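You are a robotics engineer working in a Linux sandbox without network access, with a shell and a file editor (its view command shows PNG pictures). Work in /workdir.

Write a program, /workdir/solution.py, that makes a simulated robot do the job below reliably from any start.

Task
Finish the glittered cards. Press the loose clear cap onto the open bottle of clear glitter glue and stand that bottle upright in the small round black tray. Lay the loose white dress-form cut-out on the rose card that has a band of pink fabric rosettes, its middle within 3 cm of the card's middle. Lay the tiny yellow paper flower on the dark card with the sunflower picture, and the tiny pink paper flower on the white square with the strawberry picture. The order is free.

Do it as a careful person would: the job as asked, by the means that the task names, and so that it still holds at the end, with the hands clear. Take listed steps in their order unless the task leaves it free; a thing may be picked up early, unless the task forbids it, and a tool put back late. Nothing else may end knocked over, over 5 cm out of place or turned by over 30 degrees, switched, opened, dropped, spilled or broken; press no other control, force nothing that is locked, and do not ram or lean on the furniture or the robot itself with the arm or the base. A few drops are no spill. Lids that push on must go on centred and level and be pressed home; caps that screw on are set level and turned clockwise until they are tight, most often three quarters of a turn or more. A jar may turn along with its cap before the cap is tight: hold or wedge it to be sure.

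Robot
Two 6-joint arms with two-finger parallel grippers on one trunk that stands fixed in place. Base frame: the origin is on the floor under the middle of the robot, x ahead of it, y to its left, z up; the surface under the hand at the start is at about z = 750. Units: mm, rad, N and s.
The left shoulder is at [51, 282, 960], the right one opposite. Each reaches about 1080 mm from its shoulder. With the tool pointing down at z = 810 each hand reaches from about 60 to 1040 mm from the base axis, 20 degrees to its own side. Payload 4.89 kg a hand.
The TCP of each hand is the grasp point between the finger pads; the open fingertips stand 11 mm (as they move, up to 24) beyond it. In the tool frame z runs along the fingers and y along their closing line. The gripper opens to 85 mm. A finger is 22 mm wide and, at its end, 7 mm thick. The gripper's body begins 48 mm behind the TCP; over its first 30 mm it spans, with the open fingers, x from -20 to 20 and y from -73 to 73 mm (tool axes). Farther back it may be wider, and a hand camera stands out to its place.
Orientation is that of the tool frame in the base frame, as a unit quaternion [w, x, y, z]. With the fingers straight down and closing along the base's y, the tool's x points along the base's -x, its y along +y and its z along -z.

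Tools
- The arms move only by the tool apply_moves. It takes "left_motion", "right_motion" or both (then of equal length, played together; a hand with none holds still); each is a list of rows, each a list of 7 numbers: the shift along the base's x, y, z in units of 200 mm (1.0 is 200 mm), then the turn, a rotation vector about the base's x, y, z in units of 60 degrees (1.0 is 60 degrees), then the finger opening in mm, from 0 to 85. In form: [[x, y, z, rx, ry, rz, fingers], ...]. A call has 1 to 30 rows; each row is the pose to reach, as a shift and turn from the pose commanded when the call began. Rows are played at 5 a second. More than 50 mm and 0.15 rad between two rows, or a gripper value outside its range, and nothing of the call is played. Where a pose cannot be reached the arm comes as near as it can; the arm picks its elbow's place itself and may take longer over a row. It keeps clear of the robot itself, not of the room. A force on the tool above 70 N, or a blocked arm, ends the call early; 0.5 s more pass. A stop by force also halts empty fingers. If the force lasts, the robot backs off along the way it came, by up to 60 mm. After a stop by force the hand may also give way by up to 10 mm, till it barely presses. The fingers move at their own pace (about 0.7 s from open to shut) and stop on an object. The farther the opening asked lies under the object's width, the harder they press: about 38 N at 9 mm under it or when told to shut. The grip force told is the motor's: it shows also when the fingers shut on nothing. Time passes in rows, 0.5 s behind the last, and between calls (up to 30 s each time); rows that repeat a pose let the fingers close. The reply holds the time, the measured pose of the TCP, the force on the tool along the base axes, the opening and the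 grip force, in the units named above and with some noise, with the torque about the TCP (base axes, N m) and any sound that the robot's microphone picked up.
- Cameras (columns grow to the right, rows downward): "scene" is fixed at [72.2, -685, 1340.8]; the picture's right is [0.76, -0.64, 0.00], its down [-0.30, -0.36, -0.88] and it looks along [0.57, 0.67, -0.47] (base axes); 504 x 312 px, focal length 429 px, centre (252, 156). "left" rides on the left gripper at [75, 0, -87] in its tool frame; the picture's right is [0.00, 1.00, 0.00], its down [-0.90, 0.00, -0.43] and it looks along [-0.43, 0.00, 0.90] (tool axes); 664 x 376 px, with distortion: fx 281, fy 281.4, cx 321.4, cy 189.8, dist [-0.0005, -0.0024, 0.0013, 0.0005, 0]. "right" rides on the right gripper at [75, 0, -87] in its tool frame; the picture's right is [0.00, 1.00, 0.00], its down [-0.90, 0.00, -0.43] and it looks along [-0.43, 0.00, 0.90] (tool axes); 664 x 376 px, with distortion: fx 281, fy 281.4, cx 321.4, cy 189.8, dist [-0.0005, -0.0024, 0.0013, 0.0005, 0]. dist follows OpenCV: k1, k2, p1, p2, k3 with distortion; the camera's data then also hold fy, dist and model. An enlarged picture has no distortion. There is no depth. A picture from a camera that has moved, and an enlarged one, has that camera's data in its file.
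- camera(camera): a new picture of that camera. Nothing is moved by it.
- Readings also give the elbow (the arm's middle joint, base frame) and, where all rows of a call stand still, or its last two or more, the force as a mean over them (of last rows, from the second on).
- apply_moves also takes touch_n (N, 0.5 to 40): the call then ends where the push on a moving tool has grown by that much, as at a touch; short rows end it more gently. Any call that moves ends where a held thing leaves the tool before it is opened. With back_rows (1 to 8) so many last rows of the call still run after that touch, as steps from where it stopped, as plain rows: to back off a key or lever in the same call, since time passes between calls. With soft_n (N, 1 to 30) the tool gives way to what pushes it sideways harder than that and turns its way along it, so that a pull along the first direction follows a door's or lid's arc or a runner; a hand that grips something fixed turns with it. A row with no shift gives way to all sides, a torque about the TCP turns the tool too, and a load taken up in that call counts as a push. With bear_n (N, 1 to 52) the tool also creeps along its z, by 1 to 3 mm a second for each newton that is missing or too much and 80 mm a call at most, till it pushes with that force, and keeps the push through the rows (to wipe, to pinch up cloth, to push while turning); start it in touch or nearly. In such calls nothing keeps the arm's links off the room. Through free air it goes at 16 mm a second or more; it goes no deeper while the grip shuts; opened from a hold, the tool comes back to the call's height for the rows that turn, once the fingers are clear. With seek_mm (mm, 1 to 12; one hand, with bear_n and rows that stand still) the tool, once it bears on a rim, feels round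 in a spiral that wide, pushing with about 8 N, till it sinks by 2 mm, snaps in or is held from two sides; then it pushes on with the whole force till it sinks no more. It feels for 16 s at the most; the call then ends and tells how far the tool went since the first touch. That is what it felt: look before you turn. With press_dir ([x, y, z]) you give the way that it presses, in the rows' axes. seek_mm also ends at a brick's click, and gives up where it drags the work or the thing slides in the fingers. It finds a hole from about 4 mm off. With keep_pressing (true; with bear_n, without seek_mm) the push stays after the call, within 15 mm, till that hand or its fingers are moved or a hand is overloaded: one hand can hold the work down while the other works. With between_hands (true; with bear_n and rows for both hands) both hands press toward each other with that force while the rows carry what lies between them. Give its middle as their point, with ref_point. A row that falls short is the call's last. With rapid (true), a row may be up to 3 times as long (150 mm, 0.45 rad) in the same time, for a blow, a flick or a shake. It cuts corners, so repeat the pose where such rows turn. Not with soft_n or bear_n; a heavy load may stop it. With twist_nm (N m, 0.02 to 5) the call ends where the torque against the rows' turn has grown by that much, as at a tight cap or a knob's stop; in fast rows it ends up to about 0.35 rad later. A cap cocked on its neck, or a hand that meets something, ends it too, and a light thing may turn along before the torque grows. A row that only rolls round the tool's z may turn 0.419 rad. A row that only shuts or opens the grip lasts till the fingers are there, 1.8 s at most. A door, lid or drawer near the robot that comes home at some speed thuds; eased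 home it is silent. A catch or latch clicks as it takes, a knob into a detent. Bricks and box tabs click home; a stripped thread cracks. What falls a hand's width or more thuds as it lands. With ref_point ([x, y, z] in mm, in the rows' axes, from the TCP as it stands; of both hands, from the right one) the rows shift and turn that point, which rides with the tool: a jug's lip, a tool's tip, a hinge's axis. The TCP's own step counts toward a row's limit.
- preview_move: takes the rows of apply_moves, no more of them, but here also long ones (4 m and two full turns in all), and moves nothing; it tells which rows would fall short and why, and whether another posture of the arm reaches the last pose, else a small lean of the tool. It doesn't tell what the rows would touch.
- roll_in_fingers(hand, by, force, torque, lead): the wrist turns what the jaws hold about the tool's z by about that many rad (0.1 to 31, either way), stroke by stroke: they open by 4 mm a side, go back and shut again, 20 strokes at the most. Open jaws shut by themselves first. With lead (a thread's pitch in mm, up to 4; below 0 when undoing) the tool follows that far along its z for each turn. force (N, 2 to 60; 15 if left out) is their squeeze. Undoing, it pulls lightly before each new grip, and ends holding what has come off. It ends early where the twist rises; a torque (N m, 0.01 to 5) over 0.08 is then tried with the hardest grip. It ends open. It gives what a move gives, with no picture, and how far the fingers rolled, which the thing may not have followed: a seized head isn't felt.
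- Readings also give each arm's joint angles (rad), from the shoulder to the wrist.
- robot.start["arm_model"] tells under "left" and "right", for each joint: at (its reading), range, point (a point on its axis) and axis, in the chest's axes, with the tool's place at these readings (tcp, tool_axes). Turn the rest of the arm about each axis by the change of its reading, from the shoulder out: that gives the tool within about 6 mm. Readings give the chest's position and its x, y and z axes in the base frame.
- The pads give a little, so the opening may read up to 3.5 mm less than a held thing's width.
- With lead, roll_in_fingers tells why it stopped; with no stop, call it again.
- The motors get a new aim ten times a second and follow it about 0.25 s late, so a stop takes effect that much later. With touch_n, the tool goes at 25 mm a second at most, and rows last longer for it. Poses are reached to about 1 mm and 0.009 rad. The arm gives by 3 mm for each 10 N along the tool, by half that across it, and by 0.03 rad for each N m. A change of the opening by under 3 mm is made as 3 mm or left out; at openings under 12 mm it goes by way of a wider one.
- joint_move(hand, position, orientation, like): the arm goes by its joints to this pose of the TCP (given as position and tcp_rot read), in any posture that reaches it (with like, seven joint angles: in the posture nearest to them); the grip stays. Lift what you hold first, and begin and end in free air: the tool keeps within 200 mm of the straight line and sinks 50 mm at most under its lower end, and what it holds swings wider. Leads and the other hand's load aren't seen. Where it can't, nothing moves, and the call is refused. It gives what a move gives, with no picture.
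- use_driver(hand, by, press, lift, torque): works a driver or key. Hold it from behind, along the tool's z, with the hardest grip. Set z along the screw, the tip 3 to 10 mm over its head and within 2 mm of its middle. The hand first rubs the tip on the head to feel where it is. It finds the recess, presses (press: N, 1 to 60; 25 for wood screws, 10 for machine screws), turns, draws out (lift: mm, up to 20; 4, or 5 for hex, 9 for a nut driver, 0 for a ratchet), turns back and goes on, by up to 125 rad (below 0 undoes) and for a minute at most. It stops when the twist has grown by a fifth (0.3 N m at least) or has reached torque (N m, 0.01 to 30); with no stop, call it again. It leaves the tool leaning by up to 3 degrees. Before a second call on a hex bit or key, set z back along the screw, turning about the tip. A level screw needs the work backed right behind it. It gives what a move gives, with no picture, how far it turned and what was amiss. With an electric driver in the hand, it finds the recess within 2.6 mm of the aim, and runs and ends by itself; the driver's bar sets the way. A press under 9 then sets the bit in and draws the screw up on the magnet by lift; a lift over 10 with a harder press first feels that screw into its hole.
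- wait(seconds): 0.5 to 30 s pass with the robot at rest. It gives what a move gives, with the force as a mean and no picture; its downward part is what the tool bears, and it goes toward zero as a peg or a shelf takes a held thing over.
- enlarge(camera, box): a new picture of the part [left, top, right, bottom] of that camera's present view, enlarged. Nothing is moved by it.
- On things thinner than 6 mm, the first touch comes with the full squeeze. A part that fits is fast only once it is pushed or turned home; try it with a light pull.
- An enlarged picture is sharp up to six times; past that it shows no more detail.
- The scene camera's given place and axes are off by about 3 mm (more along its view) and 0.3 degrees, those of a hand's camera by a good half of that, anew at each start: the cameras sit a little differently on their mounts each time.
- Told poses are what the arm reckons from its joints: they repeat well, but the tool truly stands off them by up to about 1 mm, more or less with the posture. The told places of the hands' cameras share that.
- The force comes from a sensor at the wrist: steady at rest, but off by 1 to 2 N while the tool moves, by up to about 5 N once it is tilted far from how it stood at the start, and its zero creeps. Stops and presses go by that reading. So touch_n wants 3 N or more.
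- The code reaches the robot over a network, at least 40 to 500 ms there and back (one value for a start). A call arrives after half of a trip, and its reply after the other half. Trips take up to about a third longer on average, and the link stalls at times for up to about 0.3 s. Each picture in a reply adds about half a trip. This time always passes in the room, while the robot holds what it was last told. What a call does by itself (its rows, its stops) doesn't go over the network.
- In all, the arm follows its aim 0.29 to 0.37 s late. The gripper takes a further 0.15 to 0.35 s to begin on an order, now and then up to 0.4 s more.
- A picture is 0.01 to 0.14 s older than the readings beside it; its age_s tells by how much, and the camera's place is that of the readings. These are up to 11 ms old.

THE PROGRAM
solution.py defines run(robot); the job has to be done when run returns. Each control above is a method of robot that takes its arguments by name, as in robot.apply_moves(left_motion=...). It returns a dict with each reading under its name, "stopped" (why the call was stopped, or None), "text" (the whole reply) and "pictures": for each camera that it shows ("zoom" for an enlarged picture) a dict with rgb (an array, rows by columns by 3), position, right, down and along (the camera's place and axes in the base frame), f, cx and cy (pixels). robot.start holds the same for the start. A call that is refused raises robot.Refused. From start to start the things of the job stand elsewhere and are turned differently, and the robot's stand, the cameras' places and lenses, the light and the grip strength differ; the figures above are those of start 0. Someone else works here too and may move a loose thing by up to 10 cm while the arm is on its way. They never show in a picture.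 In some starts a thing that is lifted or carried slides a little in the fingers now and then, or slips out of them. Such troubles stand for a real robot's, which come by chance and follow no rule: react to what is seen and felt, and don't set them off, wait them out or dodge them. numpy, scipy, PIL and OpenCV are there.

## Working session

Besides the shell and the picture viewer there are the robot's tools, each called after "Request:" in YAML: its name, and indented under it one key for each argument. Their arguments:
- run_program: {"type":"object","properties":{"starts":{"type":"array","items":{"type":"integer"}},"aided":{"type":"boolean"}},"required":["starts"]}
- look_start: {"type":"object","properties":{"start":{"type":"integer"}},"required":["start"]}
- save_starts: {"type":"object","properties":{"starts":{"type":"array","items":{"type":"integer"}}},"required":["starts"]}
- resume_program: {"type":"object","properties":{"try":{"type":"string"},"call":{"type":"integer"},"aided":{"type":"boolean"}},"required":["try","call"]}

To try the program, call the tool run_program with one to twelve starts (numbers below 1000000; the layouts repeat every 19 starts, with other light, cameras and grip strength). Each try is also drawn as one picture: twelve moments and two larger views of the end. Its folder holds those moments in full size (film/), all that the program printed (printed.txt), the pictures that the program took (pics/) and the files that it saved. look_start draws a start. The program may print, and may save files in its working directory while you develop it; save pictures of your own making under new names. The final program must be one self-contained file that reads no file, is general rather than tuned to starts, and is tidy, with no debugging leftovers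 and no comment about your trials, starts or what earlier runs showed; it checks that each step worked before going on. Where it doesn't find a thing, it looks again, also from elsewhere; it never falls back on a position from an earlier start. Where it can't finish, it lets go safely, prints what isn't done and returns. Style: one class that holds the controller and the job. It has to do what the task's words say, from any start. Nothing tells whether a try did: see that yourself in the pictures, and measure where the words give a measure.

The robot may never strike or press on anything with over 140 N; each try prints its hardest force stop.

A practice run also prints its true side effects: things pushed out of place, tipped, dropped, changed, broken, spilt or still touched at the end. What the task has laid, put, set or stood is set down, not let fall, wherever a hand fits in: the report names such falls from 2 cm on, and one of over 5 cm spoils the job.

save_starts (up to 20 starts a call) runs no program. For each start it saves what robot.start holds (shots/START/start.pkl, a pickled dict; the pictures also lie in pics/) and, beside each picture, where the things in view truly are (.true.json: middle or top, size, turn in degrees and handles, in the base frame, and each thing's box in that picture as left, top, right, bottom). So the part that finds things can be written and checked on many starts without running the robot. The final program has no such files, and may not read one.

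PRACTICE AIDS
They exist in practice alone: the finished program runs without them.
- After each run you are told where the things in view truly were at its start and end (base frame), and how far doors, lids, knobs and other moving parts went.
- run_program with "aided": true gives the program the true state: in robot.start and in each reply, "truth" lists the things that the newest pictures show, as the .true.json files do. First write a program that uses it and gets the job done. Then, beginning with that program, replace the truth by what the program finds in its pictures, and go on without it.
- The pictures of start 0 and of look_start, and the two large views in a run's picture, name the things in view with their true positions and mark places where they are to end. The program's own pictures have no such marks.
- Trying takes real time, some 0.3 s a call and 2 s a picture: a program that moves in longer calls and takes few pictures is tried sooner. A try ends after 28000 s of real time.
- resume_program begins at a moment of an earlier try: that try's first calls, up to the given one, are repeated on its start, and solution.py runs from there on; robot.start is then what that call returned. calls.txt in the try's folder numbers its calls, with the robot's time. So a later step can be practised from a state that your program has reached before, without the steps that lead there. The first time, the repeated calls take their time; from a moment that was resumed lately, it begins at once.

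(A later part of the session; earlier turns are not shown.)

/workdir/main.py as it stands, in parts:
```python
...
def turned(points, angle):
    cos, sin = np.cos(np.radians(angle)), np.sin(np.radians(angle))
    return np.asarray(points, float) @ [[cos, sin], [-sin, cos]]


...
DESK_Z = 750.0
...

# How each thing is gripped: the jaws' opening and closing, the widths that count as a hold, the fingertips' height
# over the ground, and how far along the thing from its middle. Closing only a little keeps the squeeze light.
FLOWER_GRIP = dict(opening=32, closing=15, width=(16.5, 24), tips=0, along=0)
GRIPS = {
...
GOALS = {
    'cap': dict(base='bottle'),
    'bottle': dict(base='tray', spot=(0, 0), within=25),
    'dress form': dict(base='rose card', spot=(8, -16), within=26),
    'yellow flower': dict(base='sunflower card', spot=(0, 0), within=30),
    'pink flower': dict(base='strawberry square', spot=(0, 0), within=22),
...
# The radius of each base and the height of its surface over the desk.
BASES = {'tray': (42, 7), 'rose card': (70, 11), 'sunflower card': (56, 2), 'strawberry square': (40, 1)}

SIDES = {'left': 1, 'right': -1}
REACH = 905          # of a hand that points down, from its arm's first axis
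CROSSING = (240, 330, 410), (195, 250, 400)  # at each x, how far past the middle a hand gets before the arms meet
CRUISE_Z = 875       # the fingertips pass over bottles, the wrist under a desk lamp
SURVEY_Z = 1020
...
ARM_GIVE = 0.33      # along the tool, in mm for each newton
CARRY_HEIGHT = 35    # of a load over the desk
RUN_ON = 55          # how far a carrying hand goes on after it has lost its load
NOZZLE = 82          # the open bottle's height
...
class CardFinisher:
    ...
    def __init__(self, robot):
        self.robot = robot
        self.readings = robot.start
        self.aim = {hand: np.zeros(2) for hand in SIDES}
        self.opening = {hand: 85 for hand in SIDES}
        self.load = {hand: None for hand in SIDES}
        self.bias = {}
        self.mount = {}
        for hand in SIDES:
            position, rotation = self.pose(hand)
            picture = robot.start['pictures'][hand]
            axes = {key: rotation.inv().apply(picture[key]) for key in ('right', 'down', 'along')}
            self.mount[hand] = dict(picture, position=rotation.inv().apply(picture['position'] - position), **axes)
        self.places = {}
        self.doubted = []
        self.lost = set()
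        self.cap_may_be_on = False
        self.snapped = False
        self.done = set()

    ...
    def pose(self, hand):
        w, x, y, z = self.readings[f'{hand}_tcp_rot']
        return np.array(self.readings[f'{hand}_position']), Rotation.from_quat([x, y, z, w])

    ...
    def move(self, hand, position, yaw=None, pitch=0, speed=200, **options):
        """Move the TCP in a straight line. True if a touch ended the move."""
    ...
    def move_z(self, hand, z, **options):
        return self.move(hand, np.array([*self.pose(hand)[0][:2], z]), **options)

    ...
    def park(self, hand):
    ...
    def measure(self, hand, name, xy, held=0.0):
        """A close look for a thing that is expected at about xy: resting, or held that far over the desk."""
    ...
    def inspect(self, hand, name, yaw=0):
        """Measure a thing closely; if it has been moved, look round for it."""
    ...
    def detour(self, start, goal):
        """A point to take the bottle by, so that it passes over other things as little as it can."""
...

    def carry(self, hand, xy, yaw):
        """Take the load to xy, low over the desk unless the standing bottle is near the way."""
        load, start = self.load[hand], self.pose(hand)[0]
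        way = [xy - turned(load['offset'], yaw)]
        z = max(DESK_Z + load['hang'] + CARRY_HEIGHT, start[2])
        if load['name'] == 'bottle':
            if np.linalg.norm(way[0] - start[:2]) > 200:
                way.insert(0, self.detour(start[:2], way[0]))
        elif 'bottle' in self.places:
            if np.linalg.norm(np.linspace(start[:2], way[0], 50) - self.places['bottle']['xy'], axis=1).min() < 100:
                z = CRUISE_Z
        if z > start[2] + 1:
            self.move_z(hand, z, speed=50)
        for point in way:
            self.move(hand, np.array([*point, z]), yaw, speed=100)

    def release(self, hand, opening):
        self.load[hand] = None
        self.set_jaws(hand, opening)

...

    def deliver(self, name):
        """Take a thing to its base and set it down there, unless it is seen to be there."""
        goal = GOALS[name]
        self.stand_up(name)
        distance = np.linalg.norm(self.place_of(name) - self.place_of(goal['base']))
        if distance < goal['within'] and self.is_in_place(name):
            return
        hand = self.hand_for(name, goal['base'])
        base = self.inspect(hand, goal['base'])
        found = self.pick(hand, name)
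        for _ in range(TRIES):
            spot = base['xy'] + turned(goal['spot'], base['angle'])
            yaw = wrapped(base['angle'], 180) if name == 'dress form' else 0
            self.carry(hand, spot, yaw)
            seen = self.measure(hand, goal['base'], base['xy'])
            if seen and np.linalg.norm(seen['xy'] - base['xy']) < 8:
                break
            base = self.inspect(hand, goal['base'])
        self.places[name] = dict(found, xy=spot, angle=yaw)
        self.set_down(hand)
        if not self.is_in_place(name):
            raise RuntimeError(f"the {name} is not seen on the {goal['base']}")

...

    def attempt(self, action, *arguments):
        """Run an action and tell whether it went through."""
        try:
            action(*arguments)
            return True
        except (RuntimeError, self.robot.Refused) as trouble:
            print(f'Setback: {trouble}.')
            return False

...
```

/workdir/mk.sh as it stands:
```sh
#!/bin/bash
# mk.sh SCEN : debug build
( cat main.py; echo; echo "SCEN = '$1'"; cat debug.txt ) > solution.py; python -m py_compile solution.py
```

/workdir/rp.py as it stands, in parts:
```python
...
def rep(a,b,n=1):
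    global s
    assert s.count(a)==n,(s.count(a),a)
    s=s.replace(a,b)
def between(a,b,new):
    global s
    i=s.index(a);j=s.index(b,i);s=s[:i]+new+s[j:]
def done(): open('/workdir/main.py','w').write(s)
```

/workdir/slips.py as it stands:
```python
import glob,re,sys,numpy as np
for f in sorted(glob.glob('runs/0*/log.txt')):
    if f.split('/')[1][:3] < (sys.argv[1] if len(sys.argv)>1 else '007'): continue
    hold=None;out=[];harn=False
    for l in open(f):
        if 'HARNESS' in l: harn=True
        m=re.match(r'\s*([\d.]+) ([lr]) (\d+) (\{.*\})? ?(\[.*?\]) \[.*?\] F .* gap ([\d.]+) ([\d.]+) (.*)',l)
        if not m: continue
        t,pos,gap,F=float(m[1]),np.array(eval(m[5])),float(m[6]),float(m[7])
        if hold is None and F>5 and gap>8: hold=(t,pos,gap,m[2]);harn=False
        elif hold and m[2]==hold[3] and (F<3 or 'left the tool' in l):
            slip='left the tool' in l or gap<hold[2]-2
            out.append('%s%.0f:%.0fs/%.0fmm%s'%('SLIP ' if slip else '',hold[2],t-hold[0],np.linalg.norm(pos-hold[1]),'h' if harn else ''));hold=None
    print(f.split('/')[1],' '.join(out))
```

Request:
resume_program:
  try: "024_start29"
  call: 309
  aided: true

```text
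start 29: the program ran to its end; ended at 605 s after 16 calls; force stops 0; side effects: flower pink is still touched; picture: runs/026_start29/film.png
truly, at the start (base frame, mm): glitter glue bottle middle [543.0, -112.0, 791.0], turned -145.0 degrees; paint tray top [884.0, 67.0, 757.0], turned -90.0 degrees; chipboard dress form middle [538.0, -20.0, 752.0], turned -90.0 degrees; paper flower middle [580.0, -120.0, 753.0], turned -90.0 degrees; sunflower card middle [758.0, -199.0, 751.0], turned -92.0 degrees; paper flower middle [480.0, -120.0, 753.0], turned -90.0 degrees; strawberry card topper middle [876.0, -284.0, 750.0], turned -100.0 degrees; glitter glue cap middle [500.0, -300.0, 760.0], turned -90.0 degrees; paper pad middle [664.0, 146.0, 752.0], turned -109.0 degrees; chiffon rosette middle [617.0, -370.0, 755.0]; chiffon rosette middle [608.0, -431.0, 755.0]; card kit pack middle [712.0, 171.0, 756.0], turned -109.0 degrees; left trim rosette middle [761.0, -51.0, 760.0]; blush rosette middle [822.0, 140.0, 786.0]; cream rosette middle [786.0, 173.0, 767.0]; powder jar lid middle [828.0, 130.0, 776.0], turned -90.0 degrees
truly, at the end (base frame, mm): glitter glue bottle middle [883.0, 68.0, 798.0], turned 9.0 degrees; paint tray top [884.0, 67.0, 757.0], turned -90.0 degrees; chipboard dress form middle [835.0, -88.0, 762.0], turned -74.0 degrees; rose card middle [825.0, -72.0, 758.0], turned -74.0 degrees; paper flower middle [756.0, -200.0, 755.0], turned -91.0 degrees; sunflower card middle [756.0, -198.0, 751.0], turned -91.0 degrees; paper flower middle [735.0, -240.0, 758.0], turned 68.0 degrees; strawberry card topper middle [876.0, -284.0, 750.0], turned -100.0 degrees; sealed kraft envelope middle [759.0, -211.0, 750.0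], turned -92.0 degrees; right trim rosette middle [783.0, -124.0, 762.0]; chiffon rosette middle [617.0, -370.0, 755.0]; coloured pencil middle [778.0, -421.0, 753.0], turned -168.0 degrees; front flap middle [822.0, -66.0, 760.0], turned to -0.0 degrees (shut 0.0, open 175.0); right ctrl key middle [943.0, -237.0, 770.0], slid to -0.0 (shut 0.0, open 3.0); left arrow key middle [943.0, -267.0, 770.0], slid to -0.0 (shut 0.0, open 3.0); menu key middle [943.0, -214.0, 770.0], slid to -0.0 (shut 0.0, open 3.0)
truly, parts that move: right ctrl key slides from 0 (shut) to 3 (open) mm: -0 at the start, -0 to -0 on the way, -0 at the end; left arrow key slides from 0 (shut) to 3 (open) mm: -0 at the start, -0 to -0 on the way, -0 at the end; menu key slides from 0 (shut) to 3 (open) mm: -0 at the start, -0 to -0 on the way, -0 at the end; down arrow key slides from 0 (shut) to 3 (open) mm: -0 at the start, -0 to -0 on the way, -0 at the end; opt key slides from 0 (shut) to 3 (open) mm: -0 at the start, -0 to -0 on the way, -0 at the end; right arrow key slides from 0 (shut) to 3 (open) mm: -0 at the start, -0 to -0 on the way, -0 at the end; front flap turns from 0 (shut) to 175 (open) degrees: -0 at the start, -0 to -0 on the way, -0 at the end
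```

```bash
cd /workdir; cat runs/026_start29/log.txt
```

```text
0 (15, -2.5) err e commanded pose is now the measured one 14.8 0.0 [0.2, -0.1, -1.0] [ 747.2 -241.5  782.4] (array([ 747., -242.,  755.]), 64.0, 180)
1 (15, -4) err e commanded pose is now the measured one 10.8 0.1 [0.9, -0.4, 2.8] [ 750.8 -243.3  781.6] (array([ 750., -243.,  755.]), 69.0, 180)
dead [ 735. -240.  758.] 159
```

```bash
cd /workdir; cat rp.py; python - <<'E'
from rp import *
rep("""CARRY_HEIGHT = 35    # of a load over the desk
""","")
rep("""# How each thing is gripped: the jaws' opening and closing, the widths that count as a hold, the fingertips' height
# over the ground, and how far along the thing from its middle. Closing only a little keeps the squeeze light.
FLOWER_GRIP = dict(opening=32, closing=15, width=(16.5, 24), tips=0, along=0)""",
"""# How each thing is gripped: the jaws' opening and closing, the widths that count as a hold, the fingertips' height
# over the ground, and how far along the thing from its middle. Closing only a little keeps the squeeze light.
FLOWER_GRIP = dict(opening=32, closing=15, width=(16.5, 24), tips=0, along=0)""")
rep("""'strawberry square': (40, 1)}
""","""'strawberry square': (40, 1)}
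# How high over the desk a thing is carried, and how near its way may come to a tall one before it has to go higher.
CARRY_HEIGHTS = {'pink flower': 15, 'yellow flower': 15, 'dress form': 35, 'bottle': 35, 'cap': 35}
TALL = {'bottle': dict(near=100, height=100), 'rose card': dict(near=115, height=35), 'tray': dict(near=75, height=35),
        'cap': dict(near=40, height=35)}
""")
between('''    def carry(self, hand, xy, yaw):''','''    def release(self''','''    def carry(self, hand, xy, yaw):
        """Take the load to xy, as low as the things near the way allow, so that a slip does little harm."""
        load, start = self.load[hand], self.pose(hand)[0]
        way = [xy - turned(load['offset'], yaw)]
        height = CARRY_HEIGHTS[load['name']]
        for other in set(TALL) & set(self.places) - {load['name']}:
            distances = np.linalg.norm(np.linspace(start[:2], way[0], 50) - self.places[other]['xy'], axis=1)
            if distances.min() < TALL[other]['near']:
                height = max(height, TALL[other]['height'])
        if load['name'] == 'bottle' and np.linalg.norm(way[0] - start[:2]) > 200:
            way.insert(0, self.detour(start[:2], way[0]))
        z = np.clip(DESK_Z + load['hang'] + height, start[2], CRUISE_Z)
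        if z > start[2] + 1:
            self.move_z(hand, z, speed=50)
        for point in way:
            self.move(hand, np.array([*point, z]), yaw, speed=100)

''')
done()
E
grep -n "def carry" -A22 main.py; grep -n "CARRY_HEIGHT" main.py
```

```text
s=open('/workdir/main.py').read()
def rep(a,b,n=1):
    global s
    assert s.count(a)==n,(s.count(a),a)
    s=s.replace(a,b)
def between(a,b,new):
    global s
    i=s.index(a);j=s.index(b,i);s=s[:i]+new+s[j:]
def done(): open('/workdir/main.py','w').write(s)
635:    def carry(self, hand, xy, yaw):
636-        """Take the load to xy, as low as the things near the way allow, so that a slip does little harm."""
637-        load, start = self.load[hand], self.pose(hand)[0]
638-        way = [xy - turned(load['offset'], yaw)]
639-        height = CARRY_HEIGHTS[load['name']]
640-        for other in set(TALL) & set(self.places) - {load['name']}:
641-            distances = np.linalg.norm(np.linspace(start[:2], way[0], 50) - self.places[other]['xy'], axis=1)
642-            if distances.min() < TALL[other]['near']:
643-                height = max(height, TALL[other]['height'])
644-        if load['name'] == 'bottle' and np.linalg.norm(way[0] - start[:2]) > 200:
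645-            way.insert(0, self.detour(start[:2], way[0]))
646-        z = np.clip(DESK_Z + load['hang'] + height, start[2], CRUISE_Z)
647-        if z > start[2] + 1:
648-            self.move_z(hand, z, speed=50)
649-        for point in way:
650-            self.move(hand, np.array([*point, z]), yaw, speed=100)
651-
652-    def release(self, hand, opening):
653-        self.load[hand] = None
654-        self.set_jaws(hand, opening)
655-
656-    def set_down(self, hand):
657-        """Lower the load until it rests, let go and rise."""
103:CARRY_HEIGHTS = {'pink flower': 15, 'yellow flower': 15, 'dress form': 35, 'bottle': 35, 'cap': 35}
639:        height = CARRY_HEIGHTS[load['name']]
```

```bash
cd /workdir; ./mk.sh none
```

```text
(no output)
```

Request:
run_program:
  starts: [29,34,20,22]
  aided: true

```text
start 29: the program ran to its end; ended at 318 s after 161 calls; force stops 0; side effects: none; picture: runs/027_start29/film.png
truly, at the start (base frame, mm): glitter glue bottle middle [543.0, -112.0, 791.0], turned -145.0 degrees; paint tray top [884.0, 67.0, 757.0], turned -90.0 degrees; chipboard dress form middle [538.0, -20.0, 752.0], turned -90.0 degrees; paper flower middle [580.0, -120.0, 753.0], turned -90.0 degrees; sunflower card middle [758.0, -199.0, 751.0], turned -92.0 degrees; paper flower middle [480.0, -120.0, 753.0], turned -90.0 degrees; strawberry card topper middle [876.0, -284.0, 750.0], turned -100.0 degrees; glitter glue cap middle [500.0, -300.0, 760.0], turned -90.0 degrees; paper pad middle [664.0, 146.0, 752.0], turned -109.0 degrees; chiffon rosette middle [617.0, -370.0, 755.0]; chiffon rosette middle [608.0, -431.0, 755.0]; card kit pack middle [712.0, 171.0, 756.0], turned -109.0 degrees; left trim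 rosette middle [761.0, -51.0, 760.0]; blush rosette middle [822.0, 140.0, 786.0]; cream rosette middle [786.0, 173.0, 767.0]; powder jar lid middle [828.0, 130.0, 776.0], turned -90.0 degrees
truly, at the end (base frame, mm): glitter glue bottle middle [883.0, 67.0, 798.0], turned -130.0 degrees; paint tray top [884.0, 67.0, 757.0], turned -90.0 degrees; chipboard dress form middle [837.0, -87.0, 763.0], turned -75.0 degrees; rose card middle [826.0, -72.0, 758.0], turned -74.0 degrees; paper flower middle [755.0, -200.0, 755.0], turned -89.0 degrees; sunflower card middle [756.0, -200.0, 751.0], turned -92.0 degrees; paper flower middle [875.0, -285.0, 753.0], turned 11.0 degrees; strawberry card topper middle [876.0, -284.0, 750.0], turned -100.0 degrees; chiffon ribbon middle [612.0, -698.0, 750.0], its own corners [[584.0, -586.0, 750.0], [584.0, -808.0, 751.0], [634.0, -810.0, 750.0], [634.0, -588.0, 750.0]], 100% lying open; chiffon rosette middle [608.0, -431.0, 755.0]
truly, parts that move: punch lever turns from 0 (shut) to 20 (open) degrees: -0 at the start, -0 to -0 on the way, -0 at the end; punch ram slides from 0 (shut) to 16 (open) mm: -0 at the start, -0 to -0 on the way, -0 at the end; front flap turns from 0 (shut) to 175 (open) degrees: -0 at the start, -0 to -0 on the way, -0 at the end; control key slides from 0 (shut) to 3 (open) mm: -0 at the start, -0 to -0 on the way, -0 at the end; fn key slides from 0 (shut) to 3 (open) mm: -0 at the start, -0 to -0 on the way, -0 at the end; shift key slides from 0 (shut) to 3 (open) mm: -0 at the start, -0 to -0 on the way, -0 at the end; scale tare key slides from 0 (shut) to 1 (open) mm: -0 at the start, -0 to -0 on the way, -0 at the end; space key slides from 0 (shut) to 3 (open) mm: -0 at the start,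 -0 to -0 on the way, -0 at the end
Setback: the pink flower slipped out of the fingers.

start 34: the program ran to its end; ended at 304 s after 153 calls; force stops 0; side effects: none; picture: runs/027_start34/film.png
truly, at the start (base frame, mm): glitter glue bottle middle [402.0, -334.0, 791.0], turned 174.0 degrees; paint tray top [834.0, 117.0, 757.0], turned -90.0 degrees; chipboard dress form middle [488.0, 30.0, 752.0], turned -90.0 degrees; rose card middle [775.0, -22.0, 758.0], turned -74.0 degrees; paper flower middle [530.0, -70.0, 753.0], turned -90.0 degrees; sunflower card middle [708.0, -149.0, 751.0], turned -92.0 degrees; paper flower middle [430.0, -70.0, 753.0], turned -90.0 degrees; strawberry card topper middle [826.0, -234.0, 750.0], turned -100.0 degrees; chiffon rosette middle [558.0, -381.0, 755.0]; chiffon rosette middle [567.0, -320.0, 755.0]; old card front middle [655.0, -465.0, 750.0], turned -94.0 degrees; glitter glue cap middle [450.0, -250.0, 760.0], turned -90.0 degrees; paper pad middle [614.0, 196.0, 752.0], turned -109.0 degrees; chiffon ribbon middle [562.0, -648.0, 750.0], its own corners [[534.0, -536.0, 750.0], [534.0, -758.0, 751.0], [584.0, -760.0, 750.0], [584.0, -538.0, 750.0]], 100% lying open; card kit pack middle [662.0, 221.0, 756.0], turned -109.0 degrees; coloured pencil middle [728.0, -371.0, 753.0], turned -168.0 degrees
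truly, at the end (base frame, mm): glitter glue bottle middle [832.0, 115.0, 798.0], turned -176.0 degrees; paint tray top [834.0, 117.0, 757.0], turned -90.0 degrees; chipboard dress form middle [785.0, -36.0, 762.0], turned -75.0 degrees; rose card middle [776.0, -21.0, 758.0], turned -74.0 degrees; paper flower middle [708.0, -150.0, 755.0], turned -90.0 degrees; sunflower card middle [708.0, -149.0, 751.0], turned -92.0 degrees; paper flower middle [826.0, -234.0, 753.0], turned -89.0 degrees; strawberry card topper middle [826.0, -234.0, 750.0], turned -100.0 degrees; chiffon ribbon middle [562.0, -648.0, 750.0], its own corners [[534.0, -536.0, 750.0], [534.0, -758.0, 751.0], [584.0, -760.0, 750.0], [584.0, -538.0, 750.0]], 100% lying open; bead tub middle [580.0, 740.0, 778.0], turned -90.0 degrees; card blank middle [625.0, 610.0, 750.0], turned -4.0 degrees; felt wiper middle [575.0, -820.0, 765.0], turned -80.0 degrees; crumpled paper scrap middle [619.0, -750.0, 761.0]; card strip middle [605.0, 465.0, 750.0], turned -86.0 degrees; chiffon rosette middle [558.0, -381.0, 755.0]
truly, parts that move: punch lever turns from 0 (shut) to 20 (open) degrees: -0 at the start, -0 to -0 on the way, -0 at the end; punch ram slides from 0 (shut) to 16 (open) mm: -0 at the start, -0 to -0 on the way, -0 at the end; control key slides from 0 (shut) to 3 (open) mm: -0 at the start, -0 to -0 on the way, -0 at the end; shift key slides from 0 (shut) to 3 (open) mm: -0 at the start, -0 to -0 on the way, -0 at the end; fn key slides from 0 (shut) to 3 (open) mm: -0 at the start, -0 to -0 on the way, -0 at the end; caps lock key slides from 0 (shut) to 3 (open) mm: -0 at the start, -0 to -0 on the way, -0 at the end; scale on key slides from 0 (shut) to 1 (open) mm: -0 at the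 start, -0 to -0 on the way, -0 at the end; front flap turns from 0 (shut) to 175 (open) degrees: -0 at the start, -0 to -0 on the way, -0 at the end

start 20: the program ran to its end; ended at 349 s after 153 calls; force stops 0; side effects: none; picture: runs/027_start20/film.png
truly, at the start (base frame, mm): glitter glue bottle middle [356.0, -245.0, 791.0], turned -5.0 degrees; paint tray top [784.0, 267.0, 757.0], turned -90.0 degrees; chipboard dress form middle [438.0, 180.0, 752.0], turned -90.0 degrees; paper flower middle [480.0, 80.0, 753.0], turned -90.0 degrees; sunflower card middle [658.0, 1.0, 751.0], turned -92.0 degrees; paper flower middle [380.0, 80.0, 753.0], turned -90.0 degrees; strawberry card topper middle [776.0, -84.0, 750.0], turned -100.0 degrees; chiffon rosette middle [517.0, -170.0, 755.0]; chiffon rosette middle [508.0, -231.0, 755.0]; glitter glue cap middle [400.0, -100.0, 760.0], turned -90.0 degrees; left trim rosette middle [661.0, 149.0, 760.0]; coloured pencil middle [678.0, -221.0, 753.0], turned -168.0 degrees; blush rosette middle [722.0, 340.0, 786.0]; middle trim rosette middle [671.0, 113.0, 761.0]; glitter glue cap middle [788.0, -225.0, 826.0], turned -102.0 degrees; old card front middle [605.0, -315.0, 750.0], turned -94.0 degrees
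truly, at the end (base frame, mm): paint tray top [784.0, 267.0, 757.0], turned -90.0 degrees; sunflower card middle [658.0, 1.0, 751.0], turned -92.0 degrees; paper flower middle [777.0, -84.0, 753.0], turned -91.0 degrees; strawberry card topper middle [776.0, -84.0, 750.0], turned -100.0 degrees; felt wiper middle [525.0, -670.0, 765.0], turned -80.0 degrees; chiffon ribbon middle [512.0, -498.0, 750.0], its own corners [[484.0, -386.0, 750.0], [484.0, -608.0, 751.0], [534.0, -610.0, 750.0], [534.0, -388.0, 750.0]], 100% lying open; card strip middle [555.0, 615.0, 750.0], turned -86.0 degrees; crumpled paper scrap middle [569.0, -600.0, 761.0]; punch lever middle [618.0, 525.0, 806.0], turned to -0.0 degrees (shut 0.0, open 20.0); punch ram middle [615.0, 525.0, 786.0], slid to -0.0 (shut 0.0, open 16.0); rubber stamp middle [620.0, -655.0, 763.0], turned -82.0 degrees; circle punch middle [585.0, 505.0, 775.0], turned -90.0 degrees; rubber stamp middle [630.0, -560.0, 763.0], turned -95.0 degrees
truly, parts that move: punch lever turns from 0 (shut) to 20 (open) degrees: -0 at the start, -0 to -0 on the way, -0 at the end; punch ram slides from 0 (shut) to 16 (open) mm: -0 at the start, -0 to -0 on the way, -0 at the end; control key slides from 0 (shut) to 3 (open) mm: -0 at the start, -0 to -0 on the way, -0 at the end; fn key slides from 0 (shut) to 3 (open) mm: -0 at the start, -0 to -0 on the way, -0 at the end; shift key slides from 0 (shut) to 3 (open) mm: -0 at the start, -0 to -0 on the way, -0 at the end; scale on key slides from 0 (shut) to 1 (open) mm: -0 at the start, -0 to -0 on the way, -0 at the end; front flap turns from 0 (shut) to 175 (open) degrees: -0 at the start, -0 to -0 on the way, -0 at the end; scale tare key slides from 0 (shut) to 1 (open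) mm: -0 at the start, -0 to -0 on the way, -0 at the end

start 22: the program ran to its end; ended at 374 s after 189 calls; force stops 0; side effects: none; picture: runs/027_start22/film.png
truly, at the start (base frame, mm): glitter glue bottle middle [467.0, -186.0, 791.0], turned -174.0 degrees; paint tray top [784.0, 167.0, 757.0], turned -90.0 degrees; chipboard dress form middle [438.0, 80.0, 752.0], turned -90.0 degrees; paper flower middle [480.0, -20.0, 753.0], turned -90.0 degrees; sunflower card middle [658.0, -99.0, 751.0], turned -92.0 degrees; paper flower middle [380.0, -20.0, 753.0], turned -90.0 degrees; strawberry card topper middle [776.0, -184.0, 750.0], turned -100.0 degrees; paper pad middle [564.0, 246.0, 752.0], turned -110.0 degrees; blush rosette middle [722.0, 240.0, 786.0]; card kit pack middle [612.0, 271.0, 756.0], turned -110.0 degrees; glitter glue cap middle [788.0, -325.0, 826.0], turned -102.0 degrees; powder jar lid middle [728.0, 230.0, 776.0], turned -90.0 degrees; left trim rosette middle [661.0, 49.0, 760.0]; chipboard tag middle [710.0, 176.0, 756.0], turned -90.0 degrees; cream rosette middle [686.0, 273.0, 767.0]; glitter glue cap middle [800.0, -385.0, 826.0], turned -102.0 degrees
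truly, at the end (base frame, mm): glitter glue bottle middle [783.0, 167.0, 798.0], turned -175.0 degrees; paint tray top [784.0, 167.0, 757.0], turned -90.0 degrees; chipboard dress form middle [734.0, 11.0, 762.0], turned -76.0 degrees; rose card middle [726.0, 28.0, 758.0], turned -74.0 degrees; paper flower middle [657.0, -100.0, 755.0], turned -90.0 degrees; sunflower card middle [659.0, -99.0, 751.0], turned -91.0 degrees; paper flower middle [777.0, -184.0, 753.0], turned -78.0 degrees; strawberry card topper middle [776.0, -184.0, 750.0], turned -100.0 degrees; chiffon ribbon middle [512.0, -598.0, 750.0], its own corners [[484.0, -486.0, 750.0], [484.0, -708.0, 751.0], [534.0, -711.0, 750.0], [534.0, -488.0, 750.0]], 100% lying open; felt wiper middle [525.0, -770.0, 765.0], turned -80.0 degrees; crumpled paper scrap middle [569.0, -700.0, 761.0]; card strip middle [555.0, 515.0, 750.0], turned -86.0 degrees; card blank middle [575.0, 660.0, 750.0], turned -4.0 degrees; rubber stamp middle [630.0, -660.0, 763.0], turned -95.0 degrees; rubber stamp middle [620.0, -755.0, 763.0], turned -82.0 degrees; punch lever middle [618.0, 425.0, 806.0], turned to -0.0 degrees (shut 0.0, open 20.0)
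truly, parts that move: punch lever turns from 0 (shut) to 20 (open) degrees: -0 at the start, -0 to -0 on the way, -0 at the end; punch ram slides from 0 (shut) to 16 (open) mm: -0 at the start, -0 to -0 on the way, -0 at the end; control key slides from 0 (shut) to 3 (open) mm: -0 at the start, -0 to -0 on the way, -0 at the end; fn key slides from 0 (shut) to 3 (open) mm: -0 at the start, -0 to -0 on the way, -0 at the end; shift key slides from 0 (shut) to 3 (open) mm: -0 at the start, -0 to -0 on the way, -0 at the end; scale on key slides from 0 (shut) to 1 (open) mm: -0 at the start, -0 to -0 on the way, -0 at the end; caps lock key slides from 0 (shut) to 3 (open) mm: -0 at the start, -0 to -0 on the way, -0 at the end; front flap turns from 0 (shut) to 175 (open) degrees: -0 at the start, -0 to -0 on the way, -0 at the end
Setback: the dress form slipped out of the fingers.
Setback: the pink flower slipped out of the fingers.
```

View /workdir/runs/027_start20/film.png

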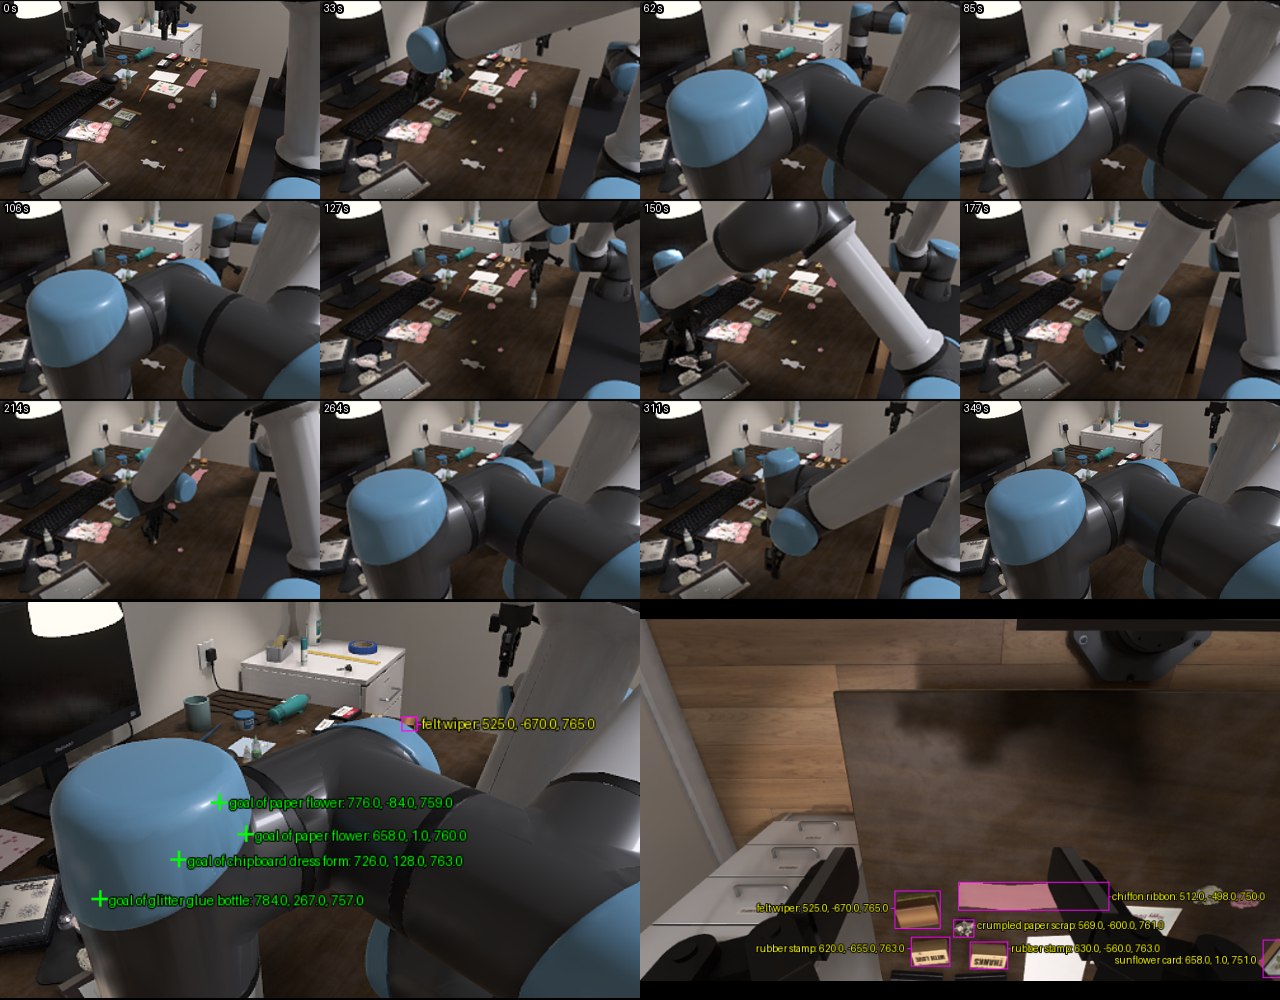

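```bash
cd /workdir; for s in 29 34 20 22; do echo == $s; grep -h "TROUBLE\|t3.*STOP\|touch_n': 3} \[.*, 77[0-9]\.[0-9]\].*stopped\|MEASURE.*card\|MEASURE.*straw\| 3  .*gap [12][0-9]\.[0-9] [0-9][0-9]" runs/027_start$s/log.txt | sed 's/stopped in row.*/STOP/; s/{.touch_n.: \([0-9]*\)}/t\1/; s/F \[.*\] gap/gap/; s/MEASURE.*->//; s/^ *//; s/   */ /g' | cut -c1-90 | awk '{printf "%s | ", $0} END {print ""}' | cut -c1-2600; done
```

```text
== 29
73.8 r 15 t3 [500.7, -300.3, 774.0] [0.0, 0.0] gap 30.4 0.1 STOP | 76.5 r 3 [500.5, -300.2, 776.8] [0.0, -0.0] gap 13.6 29.2  | 92.5 r 3 [543.3, -111.9, 841.3] [0.0, 0.0] gap 13.6 28.8  | 118.6 l 3 [543.6, -110.3, 796.4] [-15.0, 0.0] gap 25.2 19.4  | 151.2 rose card [826.1, -73.8] 15 0.66 | 163.1 r 15 t3 [525.9, -20.6, 772.5] [0.0, 0.0] gap 45.2 0.1 STOP | 165.9 r 3 [526.7, -20.1, 774.5] [0.0, -0.0] gap 29.2 19.0  | 171.6 rose card [824.0, -72.6] 18 0.62 | 183.9 rose card [825.3, -74.4] 15 0.68 | 186.7 sunflower card [758.7, -201.0] -1 0.90 | 198.5 r 15 t3 [581.8, -120.3, 774.0] [0.0, 0.0] gap 32.4 0.0 STOP | 201.3 r 3 [581.6, -120.4, 774.9] [-0.0, -0.0] gap 19.6 18.4  | 205.2 sunflower card [758.2, -201.0] 358 0.85 | 208.9 r 21 t3 [758.3, -200.3, 777.5] [0.0, 0.0] gap 19.6 18.6 STOP | 216.2 sunflower card [758.8, -201.6] -1 0.81 | 218.2 strawberry square [876.7, -285.0] 348 0.63 | 230.6 r 15 t3 [481.4, -120.1, 774.1] [0.0, 0.0] gap 31.6 0.0 STOP | 233.3 r 3 [480.6, -120.3, 774.9] [-0.0, 0.0] gap 19.6 18.3  | 238.9 TROUBLE RuntimeError('the pink flower slipped out of the fingers') | 244.5 strawberry square [877.0, -285.1] 348 0.61 | 257.1 r 15 t3 [765.9, -233.9, 776.5] [-75.0, 0.0] gap 32.4 0.1 STOP | 260.0 r 3 [767.0, -233.4, 777.7] [-75.0, 0.0] gap 19.2 18.7  | 264.6 strawberry square [876.4, -284.7] 348 0.32 | 268.6 r 21 t3 [876.8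, -285.6, 776.0] [0.0, 0.0] gap 19.2 18.1 STOP | 275.9 strawberry square [875.9, -285.2] 352 0.53 | 304.6 rose card [824.7, -75.0] 14 0.67 | 308.1 sunflower card [756.6, -202.2] -1 0.81 | 311.2 strawberry square [876.8, -284.7] 352 0.54 | 
== 34
73.1 r 15 t3 [452.2, -249.7, 774.2] [15.0, 0.0] gap 29.6 0.0 STOP | 75.8 r 3 [451.5, -248.8, 778.1] [15.0, 0.0] gap 12.5 19.9  | 90.8 r 3 [405.0, -331.8, 840.6] [15.0, 0.0] gap 12.5 19.9  | 116.7 l 3 [398.9, -334.8, 796.0] [0.0, 0.0] gap 25.2 18.8  | 152.2 rose card [774.5, -22.5] 15 0.61 | 164.4 r 15 t3 [476.5, 31.1, 772.5] [0.0, 0.0] gap 45.2 0.1 STOP | 167.2 r 3 [477.0, 30.4, 774.5] [0.0, -0.0] gap 29.3 18.9  | 172.7 rose card [776.4, -23.8] 15 0.47 | 185.1 rose card [775.0, -23.6] 14 0.64 | 187.1 sunflower card [709.8, -150.1] 0 0.89 | 198.1 r 15 t3 [532.6, -68.5, 773.9] [0.0, 0.0] gap 31.9 0.0 STOP | 200.8 r 3 [531.9, -68.3, 774.9] [0.0, -0.0] gap 19.7 18.5  | 204.9 sunflower card [708.8, -150.7] -2 0.81 | 208.6 r 21 t3 [710.1, -149.7, 777.3] [0.0, 0.0] gap 19.7 18.2 STOP | 216.2 sunflower card [710.0, -149.5] -1 0.80 | 218.2 strawberry square [827.0, -233.9] 348 0.41 | 230.5 r 15 t3 [431.5, -68.8, 773.9] [0.0, 0.0] gap 31.9 0.1 STOP | 233.4 r 3 [431.8, -68.8, 774.6] [0.0, 0.0] gap 19.7 19.4  | 239.7 None | 242.8 strawberry square [827.5, -234.0] 348 0.53 | 244.1 strawberry square [827.1, -233.7] 348 0.41 | 251.6 r 21 t3 [828.0, -234.3, 775.9] [0.0, 0.0] gap 19.7 19.0 STOP | 259.3 strawberry square [826.6, -233.7] 350 0.57 | 287.8 rose card [775.5, -23.4] 15 0.65 | 292.9 sunflower card [709.1, -150.2] 0 0.82 | 296.1 strawberry square [826.6, -233.8] 350 0.57 | 
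== 20
81.7 r 15 t3 [401.0, -99.4, 773.7] [0.0, 0.0] gap 30.0 0.0 STOP | 85.2 r 3 [400.1, -99.9, 776.8] [-0.0, 0.0] gap 13.6 40.7  | 104.0 r 3 [355.1, -244.5, 841.1] [-0.0, -0.0] gap 13.6 40.7  | 133.8 l 3 [354.8, -244.2, 796.0] [0.0, 0.0] gap 25.2 19.0  | 161.8 rose card [725.2, 126.5] 15 0.66 | 175.8 l 15 t3 [426.1, 179.6, 771.7] [0.0, 0.0] gap 45.2 0.3 STOP | 179.7 l 3 [425.3, 179.2, 774.0] [0.0, 0.0] gap 29.2 19.5  | 185.8 rose card [723.1, 127.9] 18 0.57 | 200.7 rose card [725.2, 126.5] 15 0.67 | 203.3 sunflower card [658.2, -1.3] -1 0.89 | 216.3 l 15 t3 [481.3, 80.3, 773.3] [0.0, 0.0] gap 31.6 0.0 STOP | 220.2 l 3 [481.3, 80.1, 774.2] [0.0, -0.0] gap 19.6 19.6  | 224.7 sunflower card [658.2, -1.3] -2 0.78 | 229.3 l 21 t3 [657.9, -1.6, 776.4] [0.0, 0.0] gap 19.6 19.5 STOP | 249.3 sunflower card [658.2, -0.3] -1 0.80 | 252.0 strawberry square [775.8, -83.7] 348 0.50 | 266.1 r 15 t3 [380.4, 80.6, 773.5] [0.0, 0.0] gap 31.6 0.0 STOP | 269.4 r 3 [379.8, 79.8, 774.2] [-0.0, 0.0] gap 19.6 19.1  | 276.2 None | 280.2 strawberry square [776.6, -84.0] 348 0.56 | 282.1 strawberry square [776.3, -84.4] 348 0.54 | 290.6 r 21 t3 [776.7, -83.9, 775.0] [0.0, 0.0] gap 19.6 19.8 STOP | 299.9 strawberry square [776.8, -83.4] 352 0.50 | 320.7 rose card [725.2, 126.5] 15 0.67 | 336.0 sunflower card [658.3, -0.4] -1 0.80 | 340.6 strawberry square [776.6, -84.3] 352 0.49 | 
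== 22
74.8 r 15 t3 [400.4, -200.0, 773.3] [0.0, 0.0] gap 30.0 0.5 STOP | 77.6 r 3 [399.5, -200.5, 776.5] [0.0, 0.0] gap 13.5 37.7  | 92.5 r 3 [466.5, -186.6, 840.5] [-0.0, 0.0] gap 13.5 38.1  | 118.1 l 3 [468.1, -185.6, 795.7] [0.0, 0.0] gap 25.1 18.2  | 140.1 rose card [726.0, 25.3] 14 0.61 | 152.1 l 15 t3 [428.1, 79.4, 772.3] [-1.0, 0.0] gap 45.1 0.1 STOP | 155.4 l 3 [428.1, 79.6, 774.1] [-1.0, 0.0] gap 29.2 17.7  | 158.5 TROUBLE RuntimeError('the dress form slipped out of the fingers') | 164.3 rose card [726.0, 25.3] 14 0.62 | 177.5 l 15 t3 [473.6, 66.7, 771.7] [4.0, 0.0] gap 45.1 0.0 STOP | 181.2 l 3 [473.8, 67.8, 773.8] [4.0, 0.0] gap 29.2 17.7  | 186.0 rose card [724.6, 28.1] 18 0.41 | 198.2 rose card [725.3, 25.3] 14 0.64 | 211.8 sunflower card [658.0, -101.3] -2 0.89 | 224.1 r 15 t3 [481.7, -19.6, 773.2] [0.0, 0.0] gap 31.6 0.1 STOP | 227.6 r 3 [481.8, -20.6, 774.2] [0.0, 0.0] gap 19.7 18.3  | 231.4 sunflower card [658.2, -101.9] 358 0.85 | 235.3 r 21 t3 [657.8, -100.7, 776.5] [0.0, 0.0] gap 19.7 17.7 STOP | 242.6 sunflower card [657.6, -101.3] -2 0.81 | 244.6 strawberry square [776.2, -185.0] 348 0.69 | 256.7 r 15 t3 [379.6, -20.2, 773.2] [0.0, 0.0] gap 32.4 0.0 STOP | 259.3 r 3 [380.6, -20.3, 774.2] [0.0, -0.0] gap 19.7 16.8  | 265.4 TROUBLE RuntimeError('the pink flower slipped out of the fingers') | 270.7 strawberry square [775.4, -185.4] 348 0.59 | 280.8 r 15 t3 [718.2, -153.5, 775.4] [0.0, 0.0] gap 32.1 0.1 STOP | 292.4 r 15 t3 [718.7, -154.1, 775.4] [60.0, 0.0] gap 32.1 0.4 STOP | 306.3 r 15 t3 [718.7, -154.2, 775.3] [-60.0, 0.0] gap 32.1 0.0 STOP | 308.9 r 3 [718.8, -153.4, 776.3] [-60.0, 0.0] gap 19.2 17.7  | 313.0 None | 316.1 strawberry square [775.6, -184.8] 348 0.63 | 317.6 strawberry square [775.8, -185.8] 348 0.64 | 325.0 r 21 t3 [775.9, -184.4, 777.1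] [0.0, 0.0] gap 18.9 16.4 STOP | 332.3 strawberry square [775.8, -185.8] 350 0.55 | 349.1 rose card [724.7, 25.3] 14 0.63 | 363.2 sunflower card [659.0, -100.7] -2 0.81 | 366.4 strawberry square [776.0, -185.2] 352 0.54 | 
```

```bash
cd /workdir; grep -h -B4 "MEASURE straw.*None" runs/027_start{34,20,22}/log.txt | grep refine | cut -c1-80; python slips.py 2>/dev/null | tail -40 | cut -c1-170
```

```text
 239.7    refine strawberry square [828.0, -234.9] -5 0.09
 276.2    refine strawberry square [778.3, -82.2] 352 0.22
 313.0    refine strawberry square [774.9, -186.4] 348 0.15
010_start5 12:6s/109mmh 14:13s/194mm 14:9s/78mm 12:11s/4mm 12:17s/228mm 25:6s/414mmh 19:2s/0mm 19:2s/0mm 19:2s/0mm 19:2s/0mm 19:2s/0mm
010_start9 14:7s/273mmh 14:12s/49mm 14:9s/82mm 12:11s/5mm 14:16s/148mm 25:6s/322mmh SLIP 25:4s/237mm 25:9s/125mm 25:11s/22mm 12:6s/2mm 25:12s/421mm
011_start2 14:16s/108mm 25:6s/188mmh 25:10s/10mm 25:6s/39mm 25:11s/21mm 25:28s/463mm 18:2s/0mm 26:6s/242mmh 26:9s/66mm 20:6s/147mmh 20:9s/52mm 20:8s/400mmh 20:9s/31mm
011_start4 14:17s/108mm 25:6s/224mmh 25:11s/11mm 25:12s/11mm 25:11s/28mm 24:7s/209mmh 26:11s/97mm 20:7s/258mmh 20:11s/174mm
011_start6 14:16s/135mm 25:6s/241mmh 25:10s/15mm 25:12s/19mm 25:11s/21mm 25:13s/368mm SLIP 25:3s/109mmh 24:10s/238mm 20:8s/349mmh 19:10s/81mm SLIP 26:2s/34mm 25:12s/263mm
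011_start7 12:16s/133mm 25:5s/150mmh 25:10s/9mm 25:12s/20mm 25:12s/279mm 24:7s/256mmh 20:6s/170mmh 19:9s/33mm 20:8s/340mmh 19:10s/91mm
013_start0 
013_start6 
014_start0 
014_start6 
015_start1 
015_start11 
015_start8 
016_start12 
016_start14 
016_start15 
017_start1 
017_start8 
018_start12 14:17s/173mm 25:17s/650mm 29:7s/243mmh 28:10s/66mm 20:11s/195mm 20:13s/428mm
018_start14 14:15s/83mm 25:14s/526mm 29:6s/209mmh 29:9s/103mm 20:10s/195mm 20:13s/430mm
018_start18 SLIP 14:4s/139mm SLIP 12:2s/98mm SLIP 29:3s/78mmh 29:13s/268mm 20:12s/195mm 20:14s/429mm
018_start7 12:16s/133mm 25:15s/481mm 29:7s/239mmh 29:9s/69mm 20:11s/195mm 20:20s/430mm
019_start18 
020_start1 
020_start8 
022_start17 12:20s/1mmh 14:16s/153mm 25:11s/191mm 25:14s/480mm
022_start18 14:24s/0mmh 12:20s/137mm 25:18s/637mm
022_start8 14:21s/1mmh 14:17s/172mm 25:16s/687mm
023_start15 12:32s/2mmh 12:19s/115mm 25:18s/625mm
023_start16 14:28s/63mmh 13:17s/3mm 13:16s/3mm 13:16s/3mm 13:16s/4mm 13:9s/5mm 13:17s/3mm 13:16s/4mm 13:17s/4mm 13:16s/3mm 25:17s/543mm
024_start29 14:21s/201mmh 13:8s/3mm 13:8s/3mm 13:8s/4mm 13:8s/4mm 13:8s/3mm 13:8s/4mm 13:8s/3mm 13:8s/3mm 13:8s/3mm 25:5s/110mmh 25:11s/171mm 25:12s/17mm 25:11s/22mm 25:1
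024_start32 12:21s/94mmh 13:9s/4mm 12:9s/5mm 11:8s/4mm 11:9s/4mm 11:9s/4mm 11:9s/4mm 11:8s/5mm 11:9s/4mm 12:9s/4mm 25:6s/219mmh 25:12s/204mm 25:12s/16mm 25:12s/21mm 25:15
024_start34 13:19s/115mmh 25:5s/194mmh 25:9s/10mm 25:11s/25mm 25:13s/395mm 29:12s/307mm SLIP 20:4s/157mmh
024_start35 13:19s/130mmh 13:8s/4mm 13:8s/5mm 13:8s/4mm 12:8s/4mm 12:8s/4mm 11:8s/4mm 12:6s/1mm 25:6s/82mmh 25:10s/16mm 25:11s/21mm 25:15s/523mm 29:12s/309mm 20:6s/154mmh
025_start29 
026_start29 
027_start20 14:21s/164mm 25:18s/666mm 29:13s/309mm 20:11s/195mm 20:23s/429mm
027_start22 14:17s/94mm 25:14s/473mm SLIP 29:3s/93mm 29:11s/259mm 20:9s/193mm SLIP 20:6s/424mm 19:18s/65mm
027_start29 14:18s/204mm 25:14s/384mm 29:12s/308mm 20:9s/194mm SLIP 20:6s/365mm 19:10s/122mm
027_start34 12:17s/114mm 25:17s/623mm 29:12s/306mm 20:10s/196mm 20:20s/429mm
```

```bash
cd /workdir; python - <<'E'
from rp import *
rep("""            self.carry(hand, spot, yaw)
            seen = self.measure(hand, goal['base'], base['xy'])
            if seen and np.linalg.norm(seen['xy'] - base['xy']) < 8:
                break
            base = self.inspect(hand, goal['base'])
""","""            self.carry(hand, spot, yaw)
            if not self.has_moved(hand, goal['base']):
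                break
            base = self.inspect(hand, goal['base'])
""")
rep('''    def deliver(self, name):
''','''    def has_moved(self, hand, base):
        """Look whether the base under a load has left its place. From low over it the fingers hide too much to tell;
        what is then laid beside it is fetched again."""
        if self.pose(hand)[0][2] - self.load[hand]['hang'] < DESK_Z + 25:
            return False
        seen = self.measure(hand, base, self.places[base]['xy'])
        return not seen or np.linalg.norm(seen['xy'] - self.places[base]['xy']) > 8

    def deliver(self, name):
''')
rep("""        for hand in SIDES:
            self.attempt(self.park, hand)
        for name, goal in GOALS.items():""","""        self.attempt(self.withdraw)
        for name, goal in GOALS.items():""")
rep('''    def attempt(self, action, *arguments):
''','''    def withdraw(self):
        """Take both hands back to where they began, high over the desk."""
        for hand in SIDES:
            self.park(hand)
        for hand in SIDES:
            self.move(hand, np.array(self.robot.start[f'{hand}_position']), yaw=0)

    def attempt(self, action, *arguments):
''')
done()
E
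python - <<'E'
import pickle,glob,numpy as np
for f in sorted(glob.glob('/workdir/shots/*/start.pkl'),key=lambda f:int(f.split('/')[3])):
    s=pickle.load(open(f,'rb')); print(f.split('/')[3],s['left_position'],s['right_position'],s['left_tcp_rot'],s['right_tcp_rot'])
E
awk 'length>120 {print FILENAME": "FNR": "length}' main.py
```

```text
0 [645.9, 248.9, 1034.6] [648.4, -409.9, 1049.5] [0.0, 0.001, 1.0, 0.0] [0.001, 0.001, 1.0, 0.0]
1 [591.2, 247.7, 1060.8] [502.1, -248.7, 1067.9] [0.0, -0.001, 1.0, 0.0] [0.0, 0.0, 1.0, 0.0]
2 [690.3, 200.2, 1009.6] [660.4, -441.0, 1042.9] [0.001, 0.001, 1.0, 0.0] [0.0, 0.001, 1.0, 0.0]
3 [535.9, 165.2, 1105.2] [588.7, -411.4, 1103.5] [0.0, 0.001, 1.0, 0.0] [0.001, 0.001, 1.0, 0.0]
4 [547.6, 118.4, 1062.5] [537.4, -366.6, 1047.1] [0.0, 0.0, 1.0, 0.0] [0.0, 0.0, 1.0, 0.0]
5 [557.8, 52.3, 1097.0] [477.3, -463.1, 1056.2] [0.0, 0.0, 1.0, 0.0] [0.0, 0.0, 1.0, 0.0]
6 [591.8, 70.3, 1014.6] [534.5, -484.7, 1067.6] [0.001, -0.001, 1.0, -0.001] [0.0, 0.001, 1.0, 0.0]
7 [525.1, 197.2, 1060.4] [547.8, -258.4, 1066.5] [0.0, 0.0, 1.0, 0.0] [0.0, 0.001, 1.0, 0.003]
8 [532.5, 177.0, 1100.7] [640.4, -379.2, 1073.2] [0.0, -0.001, 1.0, -0.001] [0.001, 0.0, 1.0, -0.001]
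9 [645.5, 367.1, 1075.8] [559.7, -197.0, 1014.0] [0.0, 0.0, 1.0, 0.0] [0.0, 0.0, 1.0, 0.0]
10 [553.0, 91.5, 1048.3] [542.1, -363.3, 1049.9] [0.0, 0.0, 1.0, 0.0] [-0.001, 0.0, 1.0, -0.001]
11 [556.2, 227.6, 1110.1] [603.0, -284.6, 1044.6] [0.0, 0.0, 1.0, 0.0] [0.0, 0.0, 1.0, -0.001]
12 [499.3, 253.9, 1115.4] [522.1, -204.1, 1076.0] [-0.001, 0.0, 1.0, 0.0] [0.0, 0.0, 1.0, 0.0]
13 [521.0, 205.0, 1035.5] [625.9, -352.1, 1037.6] [-0.001, -0.001, 1.0, -0.001] [0.0, -0.001, 1.0, -0.001]
14 [519.1, 210.9, 1100.4] [701.3, -365.9, 1009.9] [0.0, 0.0, 1.0, 0.0] [0.001, 0.0, 1.0, -0.002]
15 [558.2, 50.4, 1022.1] [502.0, -364.0, 1114.1] [0.0, 0.0, 1.0, 0.0] [0.0, 0.0, 1.0, 0.0]
16 [641.8, 74.7, 1014.1] [611.2, -424.9, 1096.3] [0.0, 0.001, 1.0, 0.0] [0.001, -0.001, 1.0, 0.0]
17 [560.1, 21.8, 1032.4] [507.4, -357.3, 1084.4] [0.0, 0.0, 1.0, 0.0] [0.0, -0.001, 1.0, -0.001]
18 [548.9, 113.3, 1085.4] [556.7, -329.2, 1085.4] [0.0, 0.0, 1.0, 0.0] [0.0, 0.0, 1.0, 0.0]
main.py: 76: 121
main.py: 202: 121
main.py: 413: 121
```

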